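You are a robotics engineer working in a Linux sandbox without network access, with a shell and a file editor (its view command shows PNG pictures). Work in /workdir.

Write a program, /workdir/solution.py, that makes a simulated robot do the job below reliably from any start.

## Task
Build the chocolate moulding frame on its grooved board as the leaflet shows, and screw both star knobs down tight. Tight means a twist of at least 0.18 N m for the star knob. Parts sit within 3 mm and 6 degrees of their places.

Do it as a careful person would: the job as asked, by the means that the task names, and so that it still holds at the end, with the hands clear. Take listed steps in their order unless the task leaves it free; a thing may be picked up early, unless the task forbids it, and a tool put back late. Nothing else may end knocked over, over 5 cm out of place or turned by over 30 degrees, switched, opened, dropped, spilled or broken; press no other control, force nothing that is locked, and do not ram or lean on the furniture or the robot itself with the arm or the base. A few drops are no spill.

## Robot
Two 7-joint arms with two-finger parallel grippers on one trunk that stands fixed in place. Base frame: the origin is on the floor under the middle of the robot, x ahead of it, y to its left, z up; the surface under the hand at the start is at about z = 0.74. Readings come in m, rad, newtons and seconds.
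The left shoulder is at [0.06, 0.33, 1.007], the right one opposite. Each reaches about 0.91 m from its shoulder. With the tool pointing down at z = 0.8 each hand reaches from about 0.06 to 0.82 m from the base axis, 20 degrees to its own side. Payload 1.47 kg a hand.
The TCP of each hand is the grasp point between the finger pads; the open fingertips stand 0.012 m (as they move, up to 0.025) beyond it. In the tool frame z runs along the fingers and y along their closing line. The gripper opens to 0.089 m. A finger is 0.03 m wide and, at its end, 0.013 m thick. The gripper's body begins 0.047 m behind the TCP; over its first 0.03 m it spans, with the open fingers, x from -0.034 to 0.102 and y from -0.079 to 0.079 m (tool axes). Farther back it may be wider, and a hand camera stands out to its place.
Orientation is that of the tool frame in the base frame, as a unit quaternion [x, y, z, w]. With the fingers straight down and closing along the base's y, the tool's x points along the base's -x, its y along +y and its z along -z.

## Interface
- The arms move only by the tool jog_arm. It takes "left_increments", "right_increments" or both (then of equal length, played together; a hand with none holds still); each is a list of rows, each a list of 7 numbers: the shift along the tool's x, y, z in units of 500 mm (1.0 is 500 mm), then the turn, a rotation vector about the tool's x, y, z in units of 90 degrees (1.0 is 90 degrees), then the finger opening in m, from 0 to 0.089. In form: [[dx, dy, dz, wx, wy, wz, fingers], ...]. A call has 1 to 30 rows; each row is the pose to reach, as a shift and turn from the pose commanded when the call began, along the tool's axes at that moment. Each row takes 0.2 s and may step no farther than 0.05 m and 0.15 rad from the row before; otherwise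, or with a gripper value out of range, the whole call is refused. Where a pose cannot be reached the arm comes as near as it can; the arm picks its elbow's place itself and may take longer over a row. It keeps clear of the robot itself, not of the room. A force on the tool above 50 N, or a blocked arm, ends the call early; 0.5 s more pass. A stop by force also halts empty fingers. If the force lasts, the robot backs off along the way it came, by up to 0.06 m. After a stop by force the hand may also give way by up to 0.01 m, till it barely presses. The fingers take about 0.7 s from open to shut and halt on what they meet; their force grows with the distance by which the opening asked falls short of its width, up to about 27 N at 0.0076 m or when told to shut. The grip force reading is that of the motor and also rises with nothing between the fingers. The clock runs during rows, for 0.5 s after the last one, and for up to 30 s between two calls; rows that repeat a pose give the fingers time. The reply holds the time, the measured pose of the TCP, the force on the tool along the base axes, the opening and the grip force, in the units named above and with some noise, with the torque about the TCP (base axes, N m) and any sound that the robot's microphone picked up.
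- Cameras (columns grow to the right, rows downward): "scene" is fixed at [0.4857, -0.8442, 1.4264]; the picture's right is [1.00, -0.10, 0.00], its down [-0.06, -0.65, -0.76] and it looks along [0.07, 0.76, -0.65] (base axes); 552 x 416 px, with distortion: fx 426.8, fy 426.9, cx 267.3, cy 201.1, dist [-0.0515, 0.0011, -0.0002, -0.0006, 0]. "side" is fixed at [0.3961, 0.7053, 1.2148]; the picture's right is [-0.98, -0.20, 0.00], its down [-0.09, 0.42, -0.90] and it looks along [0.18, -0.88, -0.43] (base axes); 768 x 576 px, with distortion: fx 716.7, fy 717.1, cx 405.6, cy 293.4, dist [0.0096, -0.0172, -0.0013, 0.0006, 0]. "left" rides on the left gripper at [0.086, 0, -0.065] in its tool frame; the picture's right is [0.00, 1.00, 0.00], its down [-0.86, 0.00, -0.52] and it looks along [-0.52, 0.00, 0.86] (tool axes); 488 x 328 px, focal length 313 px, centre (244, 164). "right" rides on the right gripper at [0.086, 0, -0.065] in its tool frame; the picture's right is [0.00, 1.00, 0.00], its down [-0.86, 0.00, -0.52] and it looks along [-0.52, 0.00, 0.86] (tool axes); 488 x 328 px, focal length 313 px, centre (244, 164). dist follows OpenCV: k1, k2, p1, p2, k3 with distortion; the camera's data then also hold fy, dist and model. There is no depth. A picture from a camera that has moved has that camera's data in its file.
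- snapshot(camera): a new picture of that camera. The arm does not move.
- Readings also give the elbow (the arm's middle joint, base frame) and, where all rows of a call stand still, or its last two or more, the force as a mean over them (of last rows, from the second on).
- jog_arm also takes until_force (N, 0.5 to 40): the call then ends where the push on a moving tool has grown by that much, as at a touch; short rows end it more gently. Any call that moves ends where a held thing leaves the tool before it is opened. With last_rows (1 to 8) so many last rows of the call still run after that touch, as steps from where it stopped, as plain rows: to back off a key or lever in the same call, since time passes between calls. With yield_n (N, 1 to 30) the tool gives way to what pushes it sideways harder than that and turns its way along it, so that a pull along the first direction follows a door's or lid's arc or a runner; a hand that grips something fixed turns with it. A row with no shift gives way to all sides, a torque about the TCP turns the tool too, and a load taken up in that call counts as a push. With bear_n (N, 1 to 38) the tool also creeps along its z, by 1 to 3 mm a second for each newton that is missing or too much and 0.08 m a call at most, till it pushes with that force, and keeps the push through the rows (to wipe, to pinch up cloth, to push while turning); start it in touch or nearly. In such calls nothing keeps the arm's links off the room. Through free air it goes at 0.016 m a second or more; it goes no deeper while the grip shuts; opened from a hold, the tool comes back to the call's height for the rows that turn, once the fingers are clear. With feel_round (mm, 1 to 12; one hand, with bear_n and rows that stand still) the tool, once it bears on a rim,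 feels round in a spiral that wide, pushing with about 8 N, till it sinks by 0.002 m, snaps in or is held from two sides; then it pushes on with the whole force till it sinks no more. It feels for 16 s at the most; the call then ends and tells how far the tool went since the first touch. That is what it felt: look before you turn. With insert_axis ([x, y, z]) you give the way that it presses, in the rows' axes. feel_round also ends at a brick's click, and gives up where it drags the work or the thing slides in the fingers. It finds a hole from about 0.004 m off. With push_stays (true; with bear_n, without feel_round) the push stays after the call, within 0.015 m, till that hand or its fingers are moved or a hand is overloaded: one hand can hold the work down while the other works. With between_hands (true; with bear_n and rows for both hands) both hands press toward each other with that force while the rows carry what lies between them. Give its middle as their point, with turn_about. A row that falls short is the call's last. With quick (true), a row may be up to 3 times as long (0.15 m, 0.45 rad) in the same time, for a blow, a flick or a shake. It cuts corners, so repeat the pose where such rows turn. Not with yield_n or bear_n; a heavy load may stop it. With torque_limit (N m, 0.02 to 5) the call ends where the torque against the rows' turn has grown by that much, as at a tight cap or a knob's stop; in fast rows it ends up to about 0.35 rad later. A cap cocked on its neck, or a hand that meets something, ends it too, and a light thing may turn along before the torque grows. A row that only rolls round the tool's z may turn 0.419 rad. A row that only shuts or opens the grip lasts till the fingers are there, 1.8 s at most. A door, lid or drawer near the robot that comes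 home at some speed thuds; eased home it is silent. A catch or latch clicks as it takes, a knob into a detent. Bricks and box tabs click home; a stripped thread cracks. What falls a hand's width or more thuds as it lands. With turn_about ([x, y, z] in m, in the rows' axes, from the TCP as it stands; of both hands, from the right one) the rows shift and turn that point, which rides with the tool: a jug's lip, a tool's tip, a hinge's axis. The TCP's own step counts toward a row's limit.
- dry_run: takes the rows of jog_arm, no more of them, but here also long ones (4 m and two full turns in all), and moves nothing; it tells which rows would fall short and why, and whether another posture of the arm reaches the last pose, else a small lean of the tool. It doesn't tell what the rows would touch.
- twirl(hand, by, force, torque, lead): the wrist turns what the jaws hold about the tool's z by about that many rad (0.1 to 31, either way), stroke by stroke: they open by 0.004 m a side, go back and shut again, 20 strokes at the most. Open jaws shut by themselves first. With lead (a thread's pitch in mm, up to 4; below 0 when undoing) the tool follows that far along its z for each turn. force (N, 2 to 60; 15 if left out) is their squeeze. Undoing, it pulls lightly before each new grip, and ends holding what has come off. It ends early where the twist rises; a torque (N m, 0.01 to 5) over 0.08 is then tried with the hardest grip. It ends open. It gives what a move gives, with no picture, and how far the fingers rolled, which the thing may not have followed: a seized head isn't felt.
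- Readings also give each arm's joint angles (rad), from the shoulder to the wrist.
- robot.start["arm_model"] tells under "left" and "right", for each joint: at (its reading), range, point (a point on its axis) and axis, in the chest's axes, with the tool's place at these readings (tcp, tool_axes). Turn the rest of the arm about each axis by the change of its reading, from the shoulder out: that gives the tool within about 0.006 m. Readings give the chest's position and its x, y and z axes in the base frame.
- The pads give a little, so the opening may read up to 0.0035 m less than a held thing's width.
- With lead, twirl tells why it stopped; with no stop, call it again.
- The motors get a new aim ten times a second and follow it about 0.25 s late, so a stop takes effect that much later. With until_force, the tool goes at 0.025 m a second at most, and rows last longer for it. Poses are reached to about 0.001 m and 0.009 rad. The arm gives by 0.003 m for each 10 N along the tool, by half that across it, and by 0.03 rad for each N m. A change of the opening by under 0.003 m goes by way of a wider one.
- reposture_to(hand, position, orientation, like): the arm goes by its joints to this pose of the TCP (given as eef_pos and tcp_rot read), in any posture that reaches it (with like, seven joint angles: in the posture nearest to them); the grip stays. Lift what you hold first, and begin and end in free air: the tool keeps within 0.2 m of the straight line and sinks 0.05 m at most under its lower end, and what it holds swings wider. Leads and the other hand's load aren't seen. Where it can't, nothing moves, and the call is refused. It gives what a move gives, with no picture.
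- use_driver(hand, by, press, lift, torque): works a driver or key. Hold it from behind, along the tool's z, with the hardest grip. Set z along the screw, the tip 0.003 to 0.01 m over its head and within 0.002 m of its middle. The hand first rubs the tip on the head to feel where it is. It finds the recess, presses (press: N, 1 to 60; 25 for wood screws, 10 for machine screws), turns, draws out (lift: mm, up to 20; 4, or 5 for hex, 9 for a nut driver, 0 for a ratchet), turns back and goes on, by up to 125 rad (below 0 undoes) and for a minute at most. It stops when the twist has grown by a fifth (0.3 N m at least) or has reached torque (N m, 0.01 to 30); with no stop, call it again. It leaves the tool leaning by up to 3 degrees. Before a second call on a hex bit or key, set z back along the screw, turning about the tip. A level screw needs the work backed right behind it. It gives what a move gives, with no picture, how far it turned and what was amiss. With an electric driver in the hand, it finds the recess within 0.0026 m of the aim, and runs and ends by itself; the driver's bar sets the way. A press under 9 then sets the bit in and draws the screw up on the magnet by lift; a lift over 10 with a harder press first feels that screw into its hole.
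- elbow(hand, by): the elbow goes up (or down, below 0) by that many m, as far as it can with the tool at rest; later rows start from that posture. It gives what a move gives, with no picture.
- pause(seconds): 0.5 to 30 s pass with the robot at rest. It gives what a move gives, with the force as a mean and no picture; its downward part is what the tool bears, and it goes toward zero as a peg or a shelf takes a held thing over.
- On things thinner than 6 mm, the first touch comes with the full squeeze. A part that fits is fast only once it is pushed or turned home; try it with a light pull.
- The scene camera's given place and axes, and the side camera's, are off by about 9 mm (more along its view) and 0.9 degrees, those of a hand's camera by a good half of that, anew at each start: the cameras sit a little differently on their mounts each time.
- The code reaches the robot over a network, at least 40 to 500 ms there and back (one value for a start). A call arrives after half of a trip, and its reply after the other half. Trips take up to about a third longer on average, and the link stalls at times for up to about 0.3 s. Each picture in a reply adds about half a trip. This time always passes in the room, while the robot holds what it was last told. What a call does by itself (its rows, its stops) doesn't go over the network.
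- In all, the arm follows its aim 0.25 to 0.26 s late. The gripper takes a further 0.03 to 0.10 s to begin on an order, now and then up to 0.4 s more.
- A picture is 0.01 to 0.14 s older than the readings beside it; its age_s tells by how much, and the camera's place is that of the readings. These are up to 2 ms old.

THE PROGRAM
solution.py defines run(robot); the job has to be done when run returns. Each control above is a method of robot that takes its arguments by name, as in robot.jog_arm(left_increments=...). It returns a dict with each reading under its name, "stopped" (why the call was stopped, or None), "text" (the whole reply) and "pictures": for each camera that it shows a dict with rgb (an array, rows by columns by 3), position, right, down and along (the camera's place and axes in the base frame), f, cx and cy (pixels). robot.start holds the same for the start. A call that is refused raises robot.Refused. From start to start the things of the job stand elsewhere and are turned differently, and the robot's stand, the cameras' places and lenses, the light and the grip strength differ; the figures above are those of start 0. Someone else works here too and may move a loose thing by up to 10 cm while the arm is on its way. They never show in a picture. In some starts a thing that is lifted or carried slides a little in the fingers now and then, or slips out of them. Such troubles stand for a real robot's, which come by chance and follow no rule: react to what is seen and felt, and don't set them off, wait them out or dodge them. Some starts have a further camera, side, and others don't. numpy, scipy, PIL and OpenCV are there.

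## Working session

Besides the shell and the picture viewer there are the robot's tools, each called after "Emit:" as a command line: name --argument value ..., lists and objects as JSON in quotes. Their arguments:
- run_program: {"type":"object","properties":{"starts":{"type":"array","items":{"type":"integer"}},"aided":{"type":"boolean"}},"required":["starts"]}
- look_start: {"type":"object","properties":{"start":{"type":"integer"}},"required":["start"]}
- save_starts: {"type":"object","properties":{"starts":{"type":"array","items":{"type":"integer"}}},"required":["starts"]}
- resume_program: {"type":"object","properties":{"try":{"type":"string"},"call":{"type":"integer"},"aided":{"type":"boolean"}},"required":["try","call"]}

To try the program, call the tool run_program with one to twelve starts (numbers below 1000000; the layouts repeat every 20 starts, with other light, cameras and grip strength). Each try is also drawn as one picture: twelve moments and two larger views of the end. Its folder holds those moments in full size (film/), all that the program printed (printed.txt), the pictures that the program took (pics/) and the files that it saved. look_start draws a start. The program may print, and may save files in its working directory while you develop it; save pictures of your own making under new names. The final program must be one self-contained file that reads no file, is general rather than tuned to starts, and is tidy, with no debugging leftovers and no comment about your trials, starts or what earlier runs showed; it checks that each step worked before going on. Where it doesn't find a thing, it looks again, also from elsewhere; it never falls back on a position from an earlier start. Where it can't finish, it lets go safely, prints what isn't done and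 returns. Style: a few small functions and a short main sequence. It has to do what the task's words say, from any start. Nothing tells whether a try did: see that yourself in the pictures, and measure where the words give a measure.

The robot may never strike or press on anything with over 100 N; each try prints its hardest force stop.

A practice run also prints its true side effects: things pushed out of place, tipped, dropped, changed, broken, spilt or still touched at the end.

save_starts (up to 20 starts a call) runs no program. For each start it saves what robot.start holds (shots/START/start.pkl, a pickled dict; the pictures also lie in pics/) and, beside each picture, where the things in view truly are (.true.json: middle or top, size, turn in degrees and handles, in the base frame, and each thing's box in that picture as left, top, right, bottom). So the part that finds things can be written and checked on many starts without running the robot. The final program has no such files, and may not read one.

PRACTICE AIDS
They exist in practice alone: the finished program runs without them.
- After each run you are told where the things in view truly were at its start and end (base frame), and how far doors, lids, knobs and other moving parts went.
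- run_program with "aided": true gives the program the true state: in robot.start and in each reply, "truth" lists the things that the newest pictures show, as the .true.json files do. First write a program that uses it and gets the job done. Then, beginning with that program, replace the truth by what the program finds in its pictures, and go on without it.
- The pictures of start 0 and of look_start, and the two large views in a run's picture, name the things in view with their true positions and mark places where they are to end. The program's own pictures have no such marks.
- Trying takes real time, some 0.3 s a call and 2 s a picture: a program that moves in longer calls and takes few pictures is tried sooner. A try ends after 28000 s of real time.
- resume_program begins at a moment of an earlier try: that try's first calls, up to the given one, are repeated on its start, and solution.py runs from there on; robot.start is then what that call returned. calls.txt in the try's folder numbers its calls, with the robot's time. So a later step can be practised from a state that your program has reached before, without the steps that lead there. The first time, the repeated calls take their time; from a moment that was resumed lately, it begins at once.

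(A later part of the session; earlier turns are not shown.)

Emit:
run_program --starts '[2,3,6,14,7,11,24,29,30,36]' --aided true

```text
start 2: the program ran to its end; ended at 988 s after 488 calls; force stops 0; side effects: none; picture: runs/018_start2/film.png
truly, at the start (base frame, m): grooved board middle [0.474, -0.123, 0.778], turned -96.0 degrees; end slat middle [0.704, 0.158, 0.755], turned 62.0 degrees; cross slat middle [0.472, 0.09, 0.762], turned -12.0 degrees; cross slat middle [0.505, 0.247, 0.762], turned -12.0 degrees; cross slat middle [0.489, 0.168, 0.762], turned -12.0 degrees; end slat middle [0.48, 0.129, 0.762], turned -12.0 degrees; side rail middle [0.645, -0.131, 0.76], turned -92.0 degrees; dividing rail middle [0.687, -0.133, 0.76], turned -92.0 degrees; side rail middle [0.729, -0.134, 0.76], turned -92.0 degrees; clamp bar middle [0.466, -0.32, 0.75], turned -91.0 degrees; clamp bar middle [0.464, -0.448, 0.75], turned -59.0 degrees; star knob middle [0.673, -0.337, 0.752], turned -62.0 degrees; star knob middle [0.631, -0.398, 0.752], turned 92.0 degrees; grinding disc middle [0.447, -0.575, 0.754], turned -90.0 degrees; splash hood middle [0.597, -0.575, 0.768], turned -90.0 degrees; cross slat holder middle [0.489, 0.168, 0.748], turned -102.0 degrees
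truly, at the end (base frame, m): grooved board middle [0.474, -0.123, 0.778], turned -96.0 degrees; end slat middle [0.704, 0.158, 0.755], turned 62.0 degrees; cross slat middle [0.472, 0.09, 0.762], turned -12.0 degrees; cross slat middle [0.505, 0.247, 0.762], turned -12.0 degrees; cross slat middle [0.489, 0.168, 0.762], turned -12.0 degrees; end slat middle [0.48, 0.129, 0.762], turned -12.0 degrees; side rail middle [0.645, -0.131, 0.76], turned -92.0 degrees; dividing rail middle [0.687, -0.133, 0.76], turned -92.0 degrees; side rail middle [0.729, -0.134, 0.76], turned -92.0 degrees; clamp bar middle [0.466, -0.32, 0.75], turned -91.0 degrees; clamp bar middle [0.464, -0.448, 0.75], turned -59.0 degrees; star knob middle [0.698, -0.373, 0.755], turned 116.0 degrees; star knob middle [0.631, -0.398, 0.752], turned 92.0 degrees; splash hood middle [0.597, -0.575, 0.768], turned -90.0 degrees; grinding disc middle [0.447, -0.575, 0.754], turned -90.0 degrees; bridge bar middle [0.477, -0.67, 0.749], turned -90.0 degrees
spect star knob 0.56 err[ 0.8 -0.1 -0. ] yaw2.2 tilt82.5/90.0
axis [-8.8 -4.5  1.3]
[881s c432 p125]   hover 0.96 err[ 0.3  0.1 -0.2] yaw2.2 tilt82.5/90.0
the right arm fell short ; looking again
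[937s c462 p137]   unfold right [-0.03, 0.03, -0.22, 1.86, 0.01, 1.26, -1.0]
[946s c465 p137]   unfold left [0.18, 0.03, -0.44, 1.86, 0.01, 1.26, -1.0]
[952s c469 p139]   board 0.7 err[ 0.3 -0.5  0.1] yaw0.5 tilt0.0/0.0
[952s c469 p139] survey board 0.7 err[ 0.3 -0.5  0.1] yaw0.5 tilt0.0/0.0 [array([-1.6,  3.1,  0.4, -6.4, -4.1, 12. ]), array([ 2.1, -1.1,  1.1, 12. , 12.4,  4.9])]
      star knob 0.97 [ 631 -398  752]; star knob 0.66 [ 698 -374  757] LYING
[959s c471 p139]   unfold left [-0.69, 0.03, 0.45, 1.86, -0.01, 1.26, -0.98]
[971s c478 p141] inspect star knob 0.57 err[0.7 2.5 3.9] yaw58.6 tilt70.9/90.0
axis [0.4 9.4 3.3]
[981s c482 p142]   hover 0.33 err[1.3 2.7 2. ] yaw58.6 tilt70.9/90.0
the star knob has been moved ; looking again
Stopped retry
[988s c484 p142] end, real 1003 cpu 54

start 3: the program ran to its end; ended at 711 s after 313 calls; force stops 0; side effects: none; picture: runs/018_start3/film.png
truly, at the start (base frame, m): grooved board middle [0.497, -0.054, 0.778], turned -91.0 degrees; end slat middle [0.501, 0.275, 0.762], turned 5.0 degrees; cross slat middle [0.513, 0.156, 0.762], turned 5.0 degrees; cross slat middle [0.498, 0.315, 0.762], turned 5.0 degrees; cross slat middle [0.711, 0.25, 0.755], turned -78.0 degrees; end slat middle [0.509, 0.196, 0.762], turned 5.0 degrees; side rail middle [0.648, -0.028, 0.76], turned -85.0 degrees; dividing rail middle [0.714, -0.211, 0.755], turned 90.0 degrees; side rail middle [0.732, -0.02, 0.76], turned -85.0 degrees; clamp bar middle [0.469, -0.242, 0.75], turned -90.0 degrees; clamp bar middle [0.511, -0.296, 0.75], turned -91.0 degrees; star knob middle [0.458, -0.351, 0.752], turned 50.0 degrees; star knob middle [0.632, -0.368, 0.752], turned -21.0 degrees; cross slat holder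 middle [0.505, 0.236, 0.748], turned -85.0 degrees; grinding disc middle [0.447, -0.475, 0.754], turned -90.0 degrees
truly, at the end (base frame, m): grooved board middle [0.497, -0.054, 0.778], turned -91.0 degrees; end slat middle [0.501, 0.275, 0.762], turned 5.0 degrees; cross slat middle [0.513, 0.156, 0.762], turned 5.0 degrees; cross slat middle [0.498, 0.315, 0.762], turned 5.0 degrees; cross slat middle [0.711, 0.25, 0.755], turned -78.0 degrees; end slat middle [0.509, 0.196, 0.762], turned 5.0 degrees; side rail middle [0.648, -0.028, 0.76], turned -85.0 degrees; dividing rail middle [0.714, -0.211, 0.755], turned 90.0 degrees; side rail middle [0.732, -0.02, 0.76], turned -85.0 degrees; clamp bar middle [0.469, -0.242, 0.75], turned -90.0 degrees; clamp bar middle [0.511, -0.297, 0.75], turned -91.0 degrees; star knob middle [0.726, -0.492, 0.753], turned 60.0 degrees; star knob middle [0.819, 0.286, 0.755], turned -24.0 degrees; splash hood middle [0.597, -0.475, 0.768], turned -90.0 degrees; grinding disc middle [0.447, -0.475, 0.754], turned -90.0 degrees; bridge bar middle [0.477, -0.57, 0.749], turned -90.0 degrees
 board 0.7 err[ 0.2 -0.5 -0.7] yaw0.3 tilt0.1/0.0
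[608s c269 p79] survey board 0.7 err[ 0.2 -0.5 -0.7] yaw0.3 tilt0.1/0.0 [array([2.8, 1.4, 5.6, 2.5, 3.9, 7.1]), array([  0.7,  -1.3, -11.8,  -5.3,  -3.9,  -9.1])]
      star knob 0.95 [ 725 -489  749]; star knob 0.89 [654 158 752] LYING
[623s c276 p81] inspect star knob 0.86 err[ 0.3  0.2 -0.3] yaw0.0 tilt180.0/180.0
[623s c276 p81]   righting left tool z [ 2.8 -2.9 -9.1] open 34 crowd 0.0
[637s c281 p82]   hover 0.96 err[ 0.5 -0.2 -0.3] yaw0.0 tilt180.0/180.0
[645s c284 p82]   shut gap 17.7 off [-1.4 -0.7 -1.7]
[667s c291 p82]   put aside [820.2 288.1 759.9]
  now flip [([0.726, -0.492, 0.753], 63), ([0.819, 0.286, 0.755], 90)]
[687s c300 p84] inspect star knob 0.81 err[ 0.3 -0.9  1.8] yaw-2.5 tilt87.7/90.0
[702s c308 p86] inspect star knob 0.82 err[-0.3 -1.3  1.5] yaw6.2 tilt82.4/90.0
Stopped the star knob is out of reach
[711s c311 p86]   unfold left [-0.74, 0.03, 0.49, 1.85, -0.02, 1.26, -0.98]
[711s c311 p86] end, real 717 cpu 32

start 6: the program ran to its end; ended at 1097 s after 588 calls; force stops 0; side effects: none; picture: runs/018_start6/film.png
truly, at the start (base frame, m): grooved board middle [0.48, -0.1, 0.778], turned -87.0 degrees; end slat middle [0.679, 0.149, 0.755], turned 45.0 degrees; cross slat middle [0.481, 0.142, 0.762], turned 7.0 degrees; cross slat middle [0.461, 0.301, 0.762], turned 7.0 degrees; cross slat middle [0.471, 0.221, 0.762], turned 7.0 degrees; end slat middle [0.476, 0.182, 0.762], turned 7.0 degrees; side rail middle [0.625, -0.133, 0.76], turned -87.0 degrees; dividing rail middle [0.667, -0.131, 0.76], turned -87.0 degrees; side rail middle [0.709, -0.128, 0.76], turned -87.0 degrees; clamp bar middle [0.471, -0.325, 0.75], turned -92.0 degrees; clamp bar middle [0.483, -0.425, 0.75], turned 105.0 degrees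; star knob middle [0.697, -0.336, 0.752], turned 134.0 degrees; star knob middle [0.625, -0.347, 0.752], turned -135.0 degrees; grinding disc middle [0.447, -0.525, 0.754], turned -90.0 degrees; cross slat holder middle [0.471, 0.221, 0.748], turned -83.0 degrees; splash hood middle [0.597, -0.525, 0.768], turned -90.0 degrees
truly, at the end (base frame, m): grooved board middle [0.48, -0.1, 0.778], turned -87.0 degrees; end slat middle [0.679, 0.149, 0.755], turned 45.0 degrees; cross slat middle [0.481, 0.142, 0.762], turned 7.0 degrees; cross slat middle [0.461, 0.301, 0.762], turned 7.0 degrees; cross slat middle [0.471, 0.221, 0.762], turned 7.0 degrees; end slat middle [0.476, 0.182, 0.762], turned 7.0 degrees; side rail middle [0.614, -0.13, 0.765], turned -79.0 degrees; dividing rail middle [0.667, -0.131, 0.76], turned -87.0 degrees; side rail middle [0.709, -0.128, 0.76], turned -87.0 degrees; clamp bar middle [0.471, -0.325, 0.75], turned -92.0 degrees; clamp bar middle [0.483, -0.425, 0.75], turned 105.0 degrees; star knob middle [0.757, -0.573, 0.753], turned -157.0 degrees; star knob middle [0.535, -0.283, 0.753], turned 20.0 degrees; splash hood middle [0.597, -0.525, 0.768], turned -90.0 degrees; grinding disc middle [0.447, -0.525, 0.754], turned -90.0 degrees; bridge bar middle [0.477, -0.62, 0.749], turned -90.0 degrees
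r[-0.  -0.4  0.3] yaw2.0 tilt62.6/64.0
[977s c514 p153]   grip right hold [ 0.  -0.  28.5] pitch 1.57 lean 0.00 open 37
[985s c518 p154]   hover 0.81 err[-0.4 -0.4  0.1] yaw2.0 tilt62.6/64.0
the fingers didn't get hold of the star knob ; looking again
[1051s c555 p166]   unfold left [0.18, 0.03, -0.44, 1.86, 0.01, 1.26, -0.99]
[1057s c559 p168]   board 0.7 err[-0.1 -0.2 -0.7] yaw-0.1 tilt0.1/0.0
[1057s c559 p168] survey board 0.7 err[-0.1 -0.2 -0.7] yaw-0.1 tilt0.1/0.0 [array([ -1.8,  -0.4,   5.7,   1.2,   2.9, -10. ]), array([ 4.9, -5. , -7. ,  8.1,  5. , -0.4])]
      star knob 0.92 [ 759 -569  748]; star knob 0.83 [ 532 -282  752] LYING
[1073s c567 p170] inspect star knob 0.73 err[-0.7 -0.  -0.3] yaw1.3 tilt62.3/64.0
[1073s c567 p170]   grip right hold [ 0.  -0.  28.5] pitch 1.57 lean 0.00 open 37
[1081s c571 p171]   hover 0.83 err[-1.2  0.3 -0.1] yaw1.3 tilt62.3/64.0
the fingers didn't get hold of the star knob ; looking again
Stopped retry
[1097s c580 p171] end, real 1164 cpu 68

start 14: the program ran to its end; ended at 606 s after 306 calls; force stops 0; side effects: none; picture: runs/018_start14/film.png
truly, at the start (base frame, m): grooved board middle [0.486, -0.027, 0.778], turned -95.0 degrees; end slat middle [0.501, 0.303, 0.762], turned 18.0 degrees; cross slat middle [0.715, 0.231, 0.755], turned -92.0 degrees; cross slat middle [0.488, 0.341, 0.762], turned 18.0 degrees; cross slat middle [0.663, 0.199, 0.755], turned 105.0 degrees; end slat middle [0.526, 0.226, 0.762], turned 18.0 degrees; side rail middle [0.632, -0.058, 0.76], turned -89.0 degrees; dividing rail middle [0.674, -0.057, 0.76], turned -89.0 degrees; side rail middle [0.716, -0.056, 0.76], turned -89.0 degrees; clamp bar middle [0.401, -0.326, 0.75], turned -29.0 degrees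; clamp bar middle [0.628, -0.269, 0.75], turned -96.0 degrees; star knob middle [0.595, -0.407, 0.752], turned -79.0 degrees; star knob middle [0.527, -0.338, 0.752], turned -134.0 degrees; cross slat holder middle [0.513, 0.264, 0.748], turned -72.0 degrees; grinding disc middle [0.447, -0.475, 0.754], turned -90.0 degrees; long rail holder middle [0.674, -0.057, 0.748], turned 1.0 degrees
truly, at the end (base frame, m): grooved board middle [0.486, -0.027, 0.778], turned -95.0 degrees; end slat middle [0.501, 0.303, 0.762], turned 18.0 degrees; cross slat middle [0.715, 0.231, 0.755], turned -92.0 degrees; cross slat middle [0.488, 0.341, 0.762], turned 18.0 degrees; cross slat middle [0.663, 0.199, 0.755], turned 105.0 degrees; end slat middle [0.526, 0.226, 0.762], turned 18.0 degrees; side rail middle [0.632, -0.058, 0.76], turned -89.0 degrees; dividing rail middle [0.674, -0.057, 0.76], turned -89.0 degrees; side rail middle [0.716, -0.056, 0.76], turned -89.0 degrees; clamp bar middle [0.401, -0.326, 0.75], turned -29.0 degrees; clamp bar middle [0.628, -0.269, 0.75], turned -96.0 degrees; star knob middle [0.595, -0.407, 0.752], turned -79.0 degrees; star knob middle [0.605, -0.304, 0.755], turned -166.0 degrees; splash hood middle [0.597, -0.475, 0.768], turned -90.0 degrees; grinding disc middle [0.447, -0.475, 0.754], turned -90.0 degrees; bridge bar middle [0.477, -0.57, 0.749], turned -90.0 degrees
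.3/90.0
[481s c243 p92]   grip right hold [ 0.   0.  28.5] pitch 1.57 lean 0.00 open 37
[492s c247 p93]   hover 0.35 err[ 0.2 -4.1 -3.3] yaw-0.3 tilt62.3/90.0
the star knob has been moved ; looking again
[546s c276 p105]   unfold right [-0.06, 0.03, -0.2, 1.86, 0.0, 1.26, -0.99]
[554s c279 p105]   unfold left [-0.06, 0.03, -0.19, 1.86, 0.0, 1.26, -0.99]
[560s c283 p107]   board 0.7 err[ 0.1 -0.2  0.3] yaw0.2 tilt0.1/0.0
[560s c283 p107] survey board 0.7 err[ 0.1 -0.2  0.3] yaw0.2 tilt0.1/0.0 [array([-1. ,  2.5, -5.3,  5.4,  3.7, -4.7]), array([ 3.9,  1.5, 15.6,  7.4, -4.5, -9.3])]
      star knob 0.96 [ 595 -407  752]; star knob 0.78 [ 602 -298  749]
[578s c291 p109] inspect star knob 0.6 err[ 0.5  3.7 -3.5] yaw7.2 tilt0.0/90.0
[578s c291 p109]   grip right hold [-0. -0. 25.] pitch 0.00 lean 0.00 open 44
[589s c295 p110]   hover 0.48 err[ 1.7  4.9 -3.7] yaw7.2 tilt0.0/90.0
the fingers didn't get hold of the star knob ; looking again
Stopped retry
[605s c304 p110] end, real 631 cpu 46

start 7: the program ran to its end; ended at 1688 s after 815 calls; force stops 0; side effects: none; picture: runs/018_start7/film.png
truly, at the start (base frame, m): grooved board middle [0.466, 0.035, 0.778], turned -91.0 degrees; end slat middle [0.452, 0.35, 0.762], turned 2.0 degrees; cross slat middle [0.456, 0.23, 0.762], turned 2.0 degrees; cross slat middle [0.451, 0.39, 0.762], turned 2.0 degrees; cross slat middle [0.697, 0.318, 0.755], turned -44.0 degrees; end slat middle [0.454, 0.27, 0.762], turned 2.0 degrees; side rail middle [0.639, 0.013, 0.76], turned -85.0 degrees; dividing rail middle [0.681, 0.016, 0.76], turned -85.0 degrees; side rail middle [0.723, 0.019, 0.76], turned -85.0 degrees; clamp bar middle [0.573, -0.169, 0.75], turned -91.0 degrees; clamp bar middle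 [0.436, -0.319, 0.75], turned 110.0 degrees; star knob middle [0.556, -0.263, 0.752], turned -89.0 degrees; star knob middle [0.775, -0.266, 0.752], turned -49.0 degrees; cross slat holder middle [0.453, 0.31, 0.748], turned -88.0 degrees; long rail holder middle [0.681, 0.016, 0.748], turned 5.0 degrees; leaflet middle [0.897, 0.037, 0.873], turned -86.0 degrees
truly, at the end (base frame, m): grooved board middle [0.466, 0.034, 0.778], turned -91.0 degrees; end slat middle [0.467, 0.142, 0.779], turned -1.0 degrees; cross slat middle [0.465, -0.02, 0.779], turned -1.0 degrees; cross slat middle [0.465, 0.034, 0.779], turned -1.0 degrees; cross slat middle [0.466, 0.088, 0.779], turned -1.0 degrees; end slat middle [0.464, -0.074, 0.779], turned -1.0 degrees; side rail middle [0.398, 0.035, 0.781], turned -91.0 degrees; dividing rail middle [0.466, 0.034, 0.781], turned -91.0 degrees; side rail middle [0.533, 0.034, 0.781], turned -91.0 degrees; clamp bar middle [0.468, 0.165, 0.796], turned -91.0 degrees; clamp bar middle [0.464, -0.097, 0.796], turned 89.0 degrees; star knob middle [0.432, 0.062, 0.78], turned -89.0 degrees; star knob middle [0.467, 0.165, 0.818], turned -100.0 degrees; splash hood middle [0.597, -0.425, 0.768], turned -90.0 degrees; grinding disc middle [0.447, -0.425, 0.754], turned -90.0 degrees; bridge bar middle [0.477, -0.52, 0.749], turned -90.0 degrees
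ght tool z [-0.1  4.1 -9.1] open 50 crowd 0.0
[1596s c764 p233]   hover 0.34 err[ 270.2 -563.5   -2.9] yaw85.9 tilt62.3/0.0
the star knob has been moved; looking again
[1606s c767 p233]   unfold right [-0.6, 0.03, 0.35, 1.86, -0.01, 1.26, -0.98]
[1627s c781 p239]   unfold left [0.23, 0.03, -0.49, 1.86, 0.01, 1.25, -1.0]
[1652s c798 p247]   board 0.69 err[-0.2  0.5 -0.3] yaw0.2 tilt0.1/0.0
[1652s c798 p247]   sits True 0.78 [-0.6  0.3 -1. ] err[ 0.1 -0.4 -1.2] yaw-59.5 tilt0.0/0.0 | seat err[ 0.3 -0.5 -0.2] yaw9.2 tilt0.1/0.0
[1666s c802 p247]   unfold right [0.05, 0.02, -0.3, 1.86, 0.0, 1.25, -1.0]
[1672s c806 p249]   board 0.7 err[-0.4  0.1 -0.1] yaw0.2 tilt0.1/0.0
[1672s c806 p249] survey board 0.7 err[-0.4  0.1 -0.1] yaw0.2 tilt0.1/0.0 [array([-2.8, -7.8,  7.4,  0.8,  5.5,  0.9]), array([ 2.8,  2.7,  5.2, -5.5, -9.1,  5.9])]
      star knob 0.62 [432  63 780]
the star knob is not where it was seen; looking again
Stopped the tries are used up
[1688s c814 p251] end, real 2048 cpu 84

start 11: the program ran to its end; ended at 1635 s after 801 calls; force stops 0; side effects: none; picture: runs/018_start11/film.png
truly, at the start (base frame, m): grooved board middle [0.487, -0.072, 0.778], turned -93.0 degrees; end slat middle [0.576, 0.215, 0.755], turned 93.0 degrees; cross slat middle [0.462, 0.142, 0.762], turned 4.0 degrees; cross slat middle [0.449, 0.301, 0.762], turned 4.0 degrees; cross slat middle [0.456, 0.222, 0.762], turned 4.0 degrees; end slat middle [0.459, 0.182, 0.762], turned 4.0 degrees; side rail middle [0.762, -0.068, 0.753], turned 91.0 degrees; dividing rail middle [0.672, -0.039, 0.76], turned -90.0 degrees; side rail middle [0.714, -0.039, 0.76], turned -90.0 degrees; clamp bar middle [0.599, -0.263, 0.75], turned -91.0 degrees; clamp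 bar middle [0.571, -0.316, 0.75], turned -87.0 degrees; star knob middle [0.722, -0.349, 0.752], turned 70.0 degrees; star knob middle [0.548, -0.465, 0.752], turned 21.0 degrees; cross slat holder middle [0.456, 0.222, 0.748], turned -86.0 degrees; long rail holder middle [0.672, -0.039, 0.748], turned 0.0 degrees; grinding disc middle [0.447, -0.525, 0.754], turned -90.0 degrees
truly, at the end (base frame, m): grooved board middle [0.485, -0.072, 0.778], turned -92.0 degrees; end slat middle [0.49, 0.036, 0.779], turned 178.0 degrees; cross slat middle [0.484, -0.126, 0.779], turned -2.0 degrees; cross slat middle [0.488, -0.018, 0.779], turned -2.0 degrees; cross slat middle [0.486, -0.072, 0.779], turned -2.0 degrees; end slat middle [0.482, -0.18, 0.779], turned -2.0 degrees; side rail middle [0.554, -0.075, 0.781], turned 88.0 degrees; dividing rail middle [0.485, -0.072, 0.781], turned -92.0 degrees; side rail middle [0.418, -0.069, 0.781], turned -92.0 degrees; clamp bar middle [0.491, 0.059, 0.796], turned -92.0 degrees; clamp bar middle [0.481, -0.202, 0.796], turned -92.0 degrees; star knob middle [0.446, -0.039, 0.78], turned -39.0 degrees; star knob middle [0.49, 0.059, 0.818], turned 16.0 degrees; splash hood middle [0.597, -0.525, 0.768], turned -90.0 degrees; grinding disc middle [0.447, -0.525, 0.754], turned -90.0 degrees; bridge bar middle [0.477, -0.62, 0.749], turned -90.0 degrees
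; looking again
[1581s c776 p228]   unfold left [-0.24, 0.03, -0.01, 1.86, 0.0, 1.26, -0.99]
[1593s c781 p229]   unfold left [-0.38, 0.02, 0.13, 1.86, 0.0, 1.25, -0.99]
[1596s c783 p230]   board 0.69 err[ 0.1 -0.6 -0.5] yaw-0.2 tilt0.0/0.0
[1596s c783 p230]   sits True 0.69 [-0.5  0.3 -0.8] err[ 0.4 -0.2 -1.3] yaw0.3 tilt0.0/0.0 | seat err[ 0.5 -0.8 -0.5] yaw71.8 tilt0.0/0.0
[1610s c788 p232]   board 0.7 err[ 0.1 -1.1 -0.3] yaw-0.3 tilt0.0/0.0
[1610s c788 p232] survey board 0.7 err[ 0.1 -1.1 -0.3] yaw-0.3 tilt0.0/0.0 [array([-3.4, -3.7,  3. , -5.3, -3. , -7.2]), array([ 3.6, -0.9,  1.1, -2.6, -9.5, -6.1])]
      star knob 0.67 [446 -38 776]
[1619s c794 p234] inspect star knob 0.54 err[-0.9  0.9  1.3] yaw-51.4 tilt66.4/180.0
[1619s c794 p234]   righting left tool z [  0.   0. -10.] open 50 crowd 5.0
[1629s c798 p235]   hover 0.38 err[-1.6  0.3  0.3] yaw-51.4 tilt66.4/180.0
the star knob has been moved; looking again
Stopped the tries are used up
[1635s c800 p235] end, real 1906 cpu 76

start 24: the program ran to its end; ended at 1305 s after 473 calls; force stops 0; side effects: none; picture: runs/018_start24/film.png
truly, at the start (base frame, m): grooved board middle [0.334, -0.043, 0.778], turned -89.0 degrees; end slat middle [0.385, 0.304, 0.762], turned -5.0 degrees; cross slat middle [0.375, 0.184, 0.762], turned -5.0 degrees; cross slat middle [0.389, 0.343, 0.762], turned -5.0 degrees; cross slat middle [0.382, 0.264, 0.762], turned -5.0 degrees; end slat middle [0.559, 0.222, 0.755], turned 98.0 degrees; side rail middle [0.482, -0.035, 0.76], turned -90.0 degrees; dividing rail middle [0.599, -0.009, 0.753], turned -91.0 degrees; side rail middle [0.566, -0.035, 0.76], turned -90.0 degrees; clamp bar middle [0.321, -0.242, 0.75], turned -89.0 degrees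; clamp bar middle [0.326, -0.339, 0.75], turned -81.0 degrees; star knob middle [0.473, -0.266, 0.752], turned -61.0 degrees; star knob middle [0.65, -0.295, 0.752], turned 78.0 degrees; cross slat holder middle [0.382, 0.264, 0.748], turned -95.0 degrees; long rail holder middle [0.524, -0.035, 0.748], turned 0.0 degrees; leaflet middle [0.75, 0.051, 0.873], turned -96.0 degrees
truly, at the end (base frame, m): grooved board middle [0.335, -0.044, 0.778], turned -89.0 degrees; end slat middle [0.332, 0.064, 0.779], turned 1.0 degrees; cross slat middle [0.336, -0.098, 0.779], turned 1.0 degrees; cross slat middle [0.333, 0.01, 0.779], turned 1.0 degrees; cross slat middle [0.335, -0.044, 0.779], turned 1.0 degrees; end slat middle [0.337, -0.152, 0.779], turned 1.0 degrees; side rail middle [0.267, -0.045, 0.781], turned -89.0 degrees; dividing rail middle [0.334, -0.044, 0.781], turned -89.0 degrees; side rail middle [0.403, -0.043, 0.781], turned -89.0 degrees; clamp bar middle [0.332, 0.087, 0.796], turned -88.0 degrees; clamp bar middle [0.338, -0.174, 0.796], turned -89.0 degrees; star knob middle [0.332, 0.087, 0.818], turned -51.0 degrees; star knob middle [0.337, -0.175, 0.818], turned 6.0 degrees; splash hood middle [0.447, -0.475, 0.768], turned -90.0 degrees; auger middle [0.527, -0.626, 0.776], turned 180.0 degrees; auger rest middle [0.527, -0.645, 0.758], turned -90.0 degrees
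 hold [-0. -0. 25.] pitch 0.00 lean 0.00 open 44
[1096s c445 p100]   hover 0.96 err[-0.1 -0.1 -0.6] yaw-59.6 tilt0.0/0.0
[1104s c449 p100]   shut gap 30.8 off [-0.8 -0.7 -0.5]
[1111s c453 p101]   in hand 0.87 0.87 moved [0. 0. 0.] pitch 0.0 err[ 0.4 -0.5 -0.1] yaw-59.7 tilt0.4/1.0
[1115s c455 p102]   in hand 0.88 0.88 moved [0. 0. 0.] pitch 0.0 err[-0.1  0.2 -0.9] yaw-59.7 tilt0.3/1.0
[1136s c462 p102]   inserted True part at [0.9 0.7 6.3] None
[1136s c462 p102]   twirl 25 None ['fingers rolled: 17.453'] z 847.5
[1201s c463 p102]   twirl 25 None ['fingers rolled: 15.708'] z 844.9
[1263s c464 p102]   twirl 25 the twist at the wrist rose to the torque asked for ['fingers rolled: 1.501'] z 845.3
[1301s c472 p104]   board 0.7 err[-0.1  1.1 -0.4] yaw0.4 tilt0.2/0.0
[1301s c472 p104]   sits True 0.7 [ 0.4  0.  -0.8] err[-0.2 -0.2 -1. ] yaw-0.6 tilt0.0/0.0 | seat err[-0.6  0.1 -0.2] yaw85.4 tilt0.2/0.0
The frame is built and both star knobs are tight.
[1305s c473 p104] end, real 1647 cpu 35

start 29: the program ran to its end; ended at 1188 s after 428 calls; force stops 0; side effects: none; picture: runs/018_start29/film.png
truly, at the start (base frame, m): grooved board middle [0.521, -0.027, 0.778], turned -87.0 degrees; end slat middle [0.518, 0.315, 0.762], turned 2.0 degrees; cross slat middle [0.691, 0.237, 0.755], turned -91.0 degrees; cross slat middle [0.517, 0.355, 0.762], turned 2.0 degrees; cross slat middle [0.519, 0.275, 0.762], turned 2.0 degrees; end slat middle [0.52, 0.235, 0.762], turned 2.0 degrees; side rail middle [0.669, -0.072, 0.76], turned -90.0 degrees; dividing rail middle [0.711, -0.073, 0.76], turned -90.0 degrees; side rail middle [0.806, -0.003, 0.753], turned 84.0 degrees; clamp bar middle [0.507, -0.248, 0.75], turned -87.0 degrees; clamp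 bar middle [0.544, -0.302, 0.75], turned -87.0 degrees; star knob middle [0.626, -0.409, 0.752], turned 76.0 degrees; star knob middle [0.72, -0.387, 0.752], turned 78.0 degrees; cross slat holder middle [0.519, 0.275, 0.748], turned -88.0 degrees; long rail holder middle [0.711, -0.073, 0.748], turned 0.0 degrees; grinding disc middle [0.497, -0.475, 0.754], turned -90.0 degrees
truly, at the end (base frame, m): grooved board middle [0.518, -0.029, 0.778], turned -86.0 degrees; end slat middle [0.511, 0.079, 0.779], turned 3.0 degrees; cross slat middle [0.517, -0.029, 0.779], turned -177.0 degrees; cross slat middle [0.514, 0.025, 0.779], turned 3.0 degrees; cross slat middle [0.521, -0.083, 0.779], turned 3.0 degrees; end slat middle [0.524, -0.137, 0.779], turned 3.0 degrees; side rail middle [0.45, -0.033, 0.781], turned -86.0 degrees; dividing rail middle [0.518, -0.028, 0.781], turned -86.0 degrees; side rail middle [0.585, -0.025, 0.781], turned 94.0 degrees; clamp bar middle [0.51, 0.103, 0.796], turned -87.0 degrees; clamp bar middle [0.527, -0.159, 0.796], turned -87.0 degrees; star knob middle [0.51, 0.102, 0.818], turned 25.0 degrees; star knob middle [0.526, -0.159, 0.818], turned 24.0 degrees; grinding disc middle [0.497, -0.475, 0.754], turned -90.0 degrees; splash hood middle [0.647, -0.475, 0.768], turned -90.0 degrees; bridge bar middle [0.527, -0.57, 0.749], turned -90.0 degrees
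 right hold [-0. -0. 25.] pitch 0.00 lean 0.00 open 44
[972s c399 p100]   hover 0.96 err[ 0.  -0.3 -1. ] yaw-60.2 tilt0.0/0.0
[980s c403 p100]   shut gap 31.0 off [1.2 0.3 1.1]
[987s c407 p101]   in hand 0.87 0.87 moved [0. 0. 0.] pitch 0.0 err[ 0.3 -0.  -0.9] yaw-60.0 tilt0.3/0.0
[991s c409 p102]   in hand 0.89 0.89 moved [0. 0. 0.] pitch 0.0 err[-0.1 -0.3 -1.1] yaw-59.7 tilt0.3/0.0
[1025s c418 p102]   inserted True part at [0.3 3.5 5. ] None
[1025s c418 p102]   twirl 25 None ['fingers rolled: 16.755'] z 844.3
[1087s c419 p102]   twirl 25 None ['fingers rolled: 15.882'] z 841.9
[1150s c420 p102]   twirl 25 the twist at the wrist rose to the torque asked for ['fingers rolled: 1.937'] z 841.6
[1184s c427 p104]   board 0.7 err[-0.5  0.2 -1. ] yaw-0.4 tilt0.2/0.0
[1184s c427 p104]   sits True 0.86 [ 0.4  0.3 -1. ] err[-0.7 -0.9 -1.5] yaw0.1 tilt0.0/0.0 | seat err[-1.5  0.  -0.5] yaw69.6 tilt0.2/0.0
The frame is built and both star knobs are tight.
[1188s c428 p104] end, real 1521 cpu 34

start 30: the program ran to its end; ended at 954 s after 490 calls; force stops 0; side effects: choc slat on the floor; picture: runs/018_start30/film.png
truly, at the start (base frame, m): grooved board middle [0.518, 0.009, 0.778], turned -93.0 degrees; end slat middle [0.552, 0.428, 0.755], turned -5.0 degrees; cross slat middle [0.526, 0.217, 0.762], turned -1.0 degrees; cross slat middle [0.742, 0.267, 0.755], turned 126.0 degrees; cross slat middle [0.527, 0.297, 0.762], turned -1.0 degrees; end slat middle [0.527, 0.257, 0.762], turned -1.0 degrees; side rail middle [0.703, 0.021, 0.76], turned -90.0 degrees; dividing rail middle [0.745, 0.022, 0.76], turned -90.0 degrees; side rail middle [0.787, 0.022, 0.76], turned -90.0 degrees; clamp bar middle [0.567, -0.279, 0.75], turned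 -58.0 degrees; clamp bar middle [0.783, -0.283, 0.75], turned 170.0 degrees; star knob middle [0.673, -0.172, 0.752], turned 61.0 degrees; star knob middle [0.712, -0.32, 0.752], turned 49.0 degrees; grinding disc middle [0.497, -0.425, 0.754], turned -90.0 degrees; cross slat holder middle [0.527, 0.297, 0.748], turned -91.0 degrees; splash hood middle [0.647, -0.425, 0.768], turned -90.0 degrees
truly, at the end (base frame, m): grooved board middle [0.518, 0.008, 0.778], turned -93.0 degrees; end slat middle [0.552, 0.428, 0.755], turned -5.0 degrees; cross slat middle [0.516, -0.035, 0.772], turned -3.0 degrees; cross slat middle [0.353, -0.177, 0.004], turned -148.0 degrees; cross slat middle [0.518, 0.008, 0.779], turned -3.0 degrees; end slat middle [0.513, -0.099, 0.779], turned -3.0 degrees; side rail middle [0.703, 0.021, 0.76], turned -90.0 degrees; dividing rail middle [0.745, 0.022, 0.76], turned -90.0 degrees; side rail middle [0.787, 0.022, 0.76], turned -90.0 degrees; clamp bar middle [0.567, -0.279, 0.75], turned -58.0 degrees; clamp bar middle [0.783, -0.283, 0.75], turned 170.0 degrees; star knob middle [0.673, -0.172, 0.752], turned 61.0 degrees; star knob middle [0.712, -0.32, 0.752], turned 49.0 degrees; cross slat holder middle [0.527, 0.299, 0.748], turned -91.0 degrees; long rail holder middle [0.745, 0.022, 0.748], turned 0.0 degrees; grinding disc middle [0.497, -0.425, 0.754], turned -90.0 degrees
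cross slat 0.88 [806 300 746] LYING; end slat 0.88 [552 428 754]; clamp bar 0.87 [ 568 -279  749]; star knob 0.97 [ 673 -171  751]; star knob 0.97 [ 712 -319  751]
[913s c475 p148] inspect cross slat 0.84 err[0.2 0.4 0.7] yaw-0.2 tilt90.8/90.0
[913s c475 p148]   grip left hold [-30.    0.   24.1] pitch 1.57 lean 0.12 open 45
[921s c478 p149]   hover 0.91 err[-0.8  0.2  0.5] yaw-0.2 tilt90.8/90.0
[928s c482 p149]   shut gap 30.0 off [ 0.6  0.6 -0.1]
[938s c487 p150]   in hand 0.95 0.95 moved [0. 0. 0.] pitch 0.0 err[-0.2  0.7  0.1] yaw0.4 tilt44.9/51.0
[943s c488 p150] STOP stopped in row 23 (left hand): the held thing left the tool; the commanded pose is now the measured one
the right hand met something on its way; looking again
Stopped: the tries are used up. Not done: cross slat, end slat, side rail, dividing rail, side rail, clamp bar, clamp bar, star knob, star knob
The left hand stays where it is: the cross slat slipped out of the fingers.
[954s c490 p150] end, real 1023 cpu 113

start 36: the program ran to its end; ended at 1196 s after 523 calls; force stops 0; side effects: none; picture: runs/018_start36/film.png
truly, at the start (base frame, m): grooved board middle [0.461, -0.119, 0.778], turned -90.0 degrees; end slat middle [0.486, 0.203, 0.762], turned 7.0 degrees; cross slat middle [0.639, 0.112, 0.755], turned 75.0 degrees; cross slat middle [0.482, 0.243, 0.762], turned 7.0 degrees; cross slat middle [0.491, 0.164, 0.762], turned 7.0 degrees; end slat middle [0.496, 0.124, 0.762], turned 7.0 degrees; side rail middle [0.767, -0.131, 0.753], turned -84.0 degrees; dividing rail middle [0.661, -0.133, 0.76], turned -86.0 degrees; side rail middle [0.703, -0.13, 0.76], turned -86.0 degrees; clamp bar middle [0.561, -0.339, 0.75], turned -109.0 degrees; clamp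 bar middle [0.648, -0.433, 0.75], turned 78.0 degrees; star knob middle [0.732, -0.338, 0.752], turned -126.0 degrees; star knob middle [0.406, -0.422, 0.752], turned 66.0 degrees; cross slat holder middle [0.491, 0.164, 0.748], turned -83.0 degrees; grinding disc middle [0.447, -0.575, 0.754], turned -90.0 degrees; long rail holder middle [0.661, -0.133, 0.748], turned 4.0 degrees
truly, at the end (base frame, m): grooved board middle [0.461, -0.118, 0.778], turned -90.0 degrees; end slat middle [0.46, -0.01, 0.779], turned 0.0 degrees; cross slat middle [0.461, -0.173, 0.779], turned 0.0 degrees; cross slat middle [0.461, -0.065, 0.779], turned 0.0 degrees; cross slat middle [0.461, -0.118, 0.779], turned 0.0 degrees; end slat middle [0.461, -0.226, 0.779], turned 0.0 degrees; side rail middle [0.529, -0.118, 0.781], turned -90.0 degrees; dividing rail middle [0.461, -0.118, 0.781], turned -90.0 degrees; side rail middle [0.393, -0.119, 0.781], turned -90.0 degrees; clamp bar middle [0.461, 0.013, 0.796], turned -90.0 degrees; clamp bar middle [0.462, -0.249, 0.796], turned 90.0 degrees; star knob middle [0.461, -0.249, 0.818], turned -138.0 degrees; star knob middle [0.461, 0.013, 0.818], turned 45.0 degrees; splash hood middle [0.597, -0.575, 0.768], turned -90.0 degrees; grinding disc middle [0.447, -0.575, 0.754], turned -90.0 degrees; bridge bar middle [0.477, -0.67, 0.749], turned -90.0 degrees
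-0.4 -0.1 -0.7] yaw-60.3 tilt0.0/0.0
[999s c497 p119]   shut gap 30.6 off [ 0.1 -0.1  0.1]
[1010s c502 p119]   unfold right [-0.77, 0.02, 0.52, 1.86, -0.01, 1.25, -0.98]
[1014s c504 p120]   in hand 0.22 0.9 moved [-0.3  0.   5.1] pitch 0.0 err[-0.  -0.8 -0.2] yaw-59.5 tilt0.0/0.0
[1017s c506 p121]   in hand 0.92 0.92 moved [0. 0. 0.] pitch 0.0 err[ 0.7 -0.2  0.1] yaw-60.1 tilt0.1/0.0
[1035s c513 p121]   inserted True part at [ 0.8 -0.9  6.4] None
[1035s c513 p121]   twirl 25 None ['fingers rolled: 16.93'] z 850.8
[1098s c514 p121]   twirl 25 None ['fingers rolled: 15.708'] z 846.5
[1161s c515 p121]   twirl 25 the twist at the wrist rose to the torque asked for ['fingers rolled: 1.92'] z 846.4
[1194s c522 p123]   board 0.7 err[-0.5  0.5 -0. ] yaw0.2 tilt0.1/0.0
[1194s c522 p123]   sits True 0.77 [ 0.5 -0.1 -0.9] err[-0.3 -0.3 -0.7] yaw0.1 tilt0.0/0.0 | seat err[-0.9  0.1  0.2] yaw48.2 tilt0.1/0.0
The frame is built and both star knobs are tight.
[1196s c523 p123] end, real 1555 cpu 41
```

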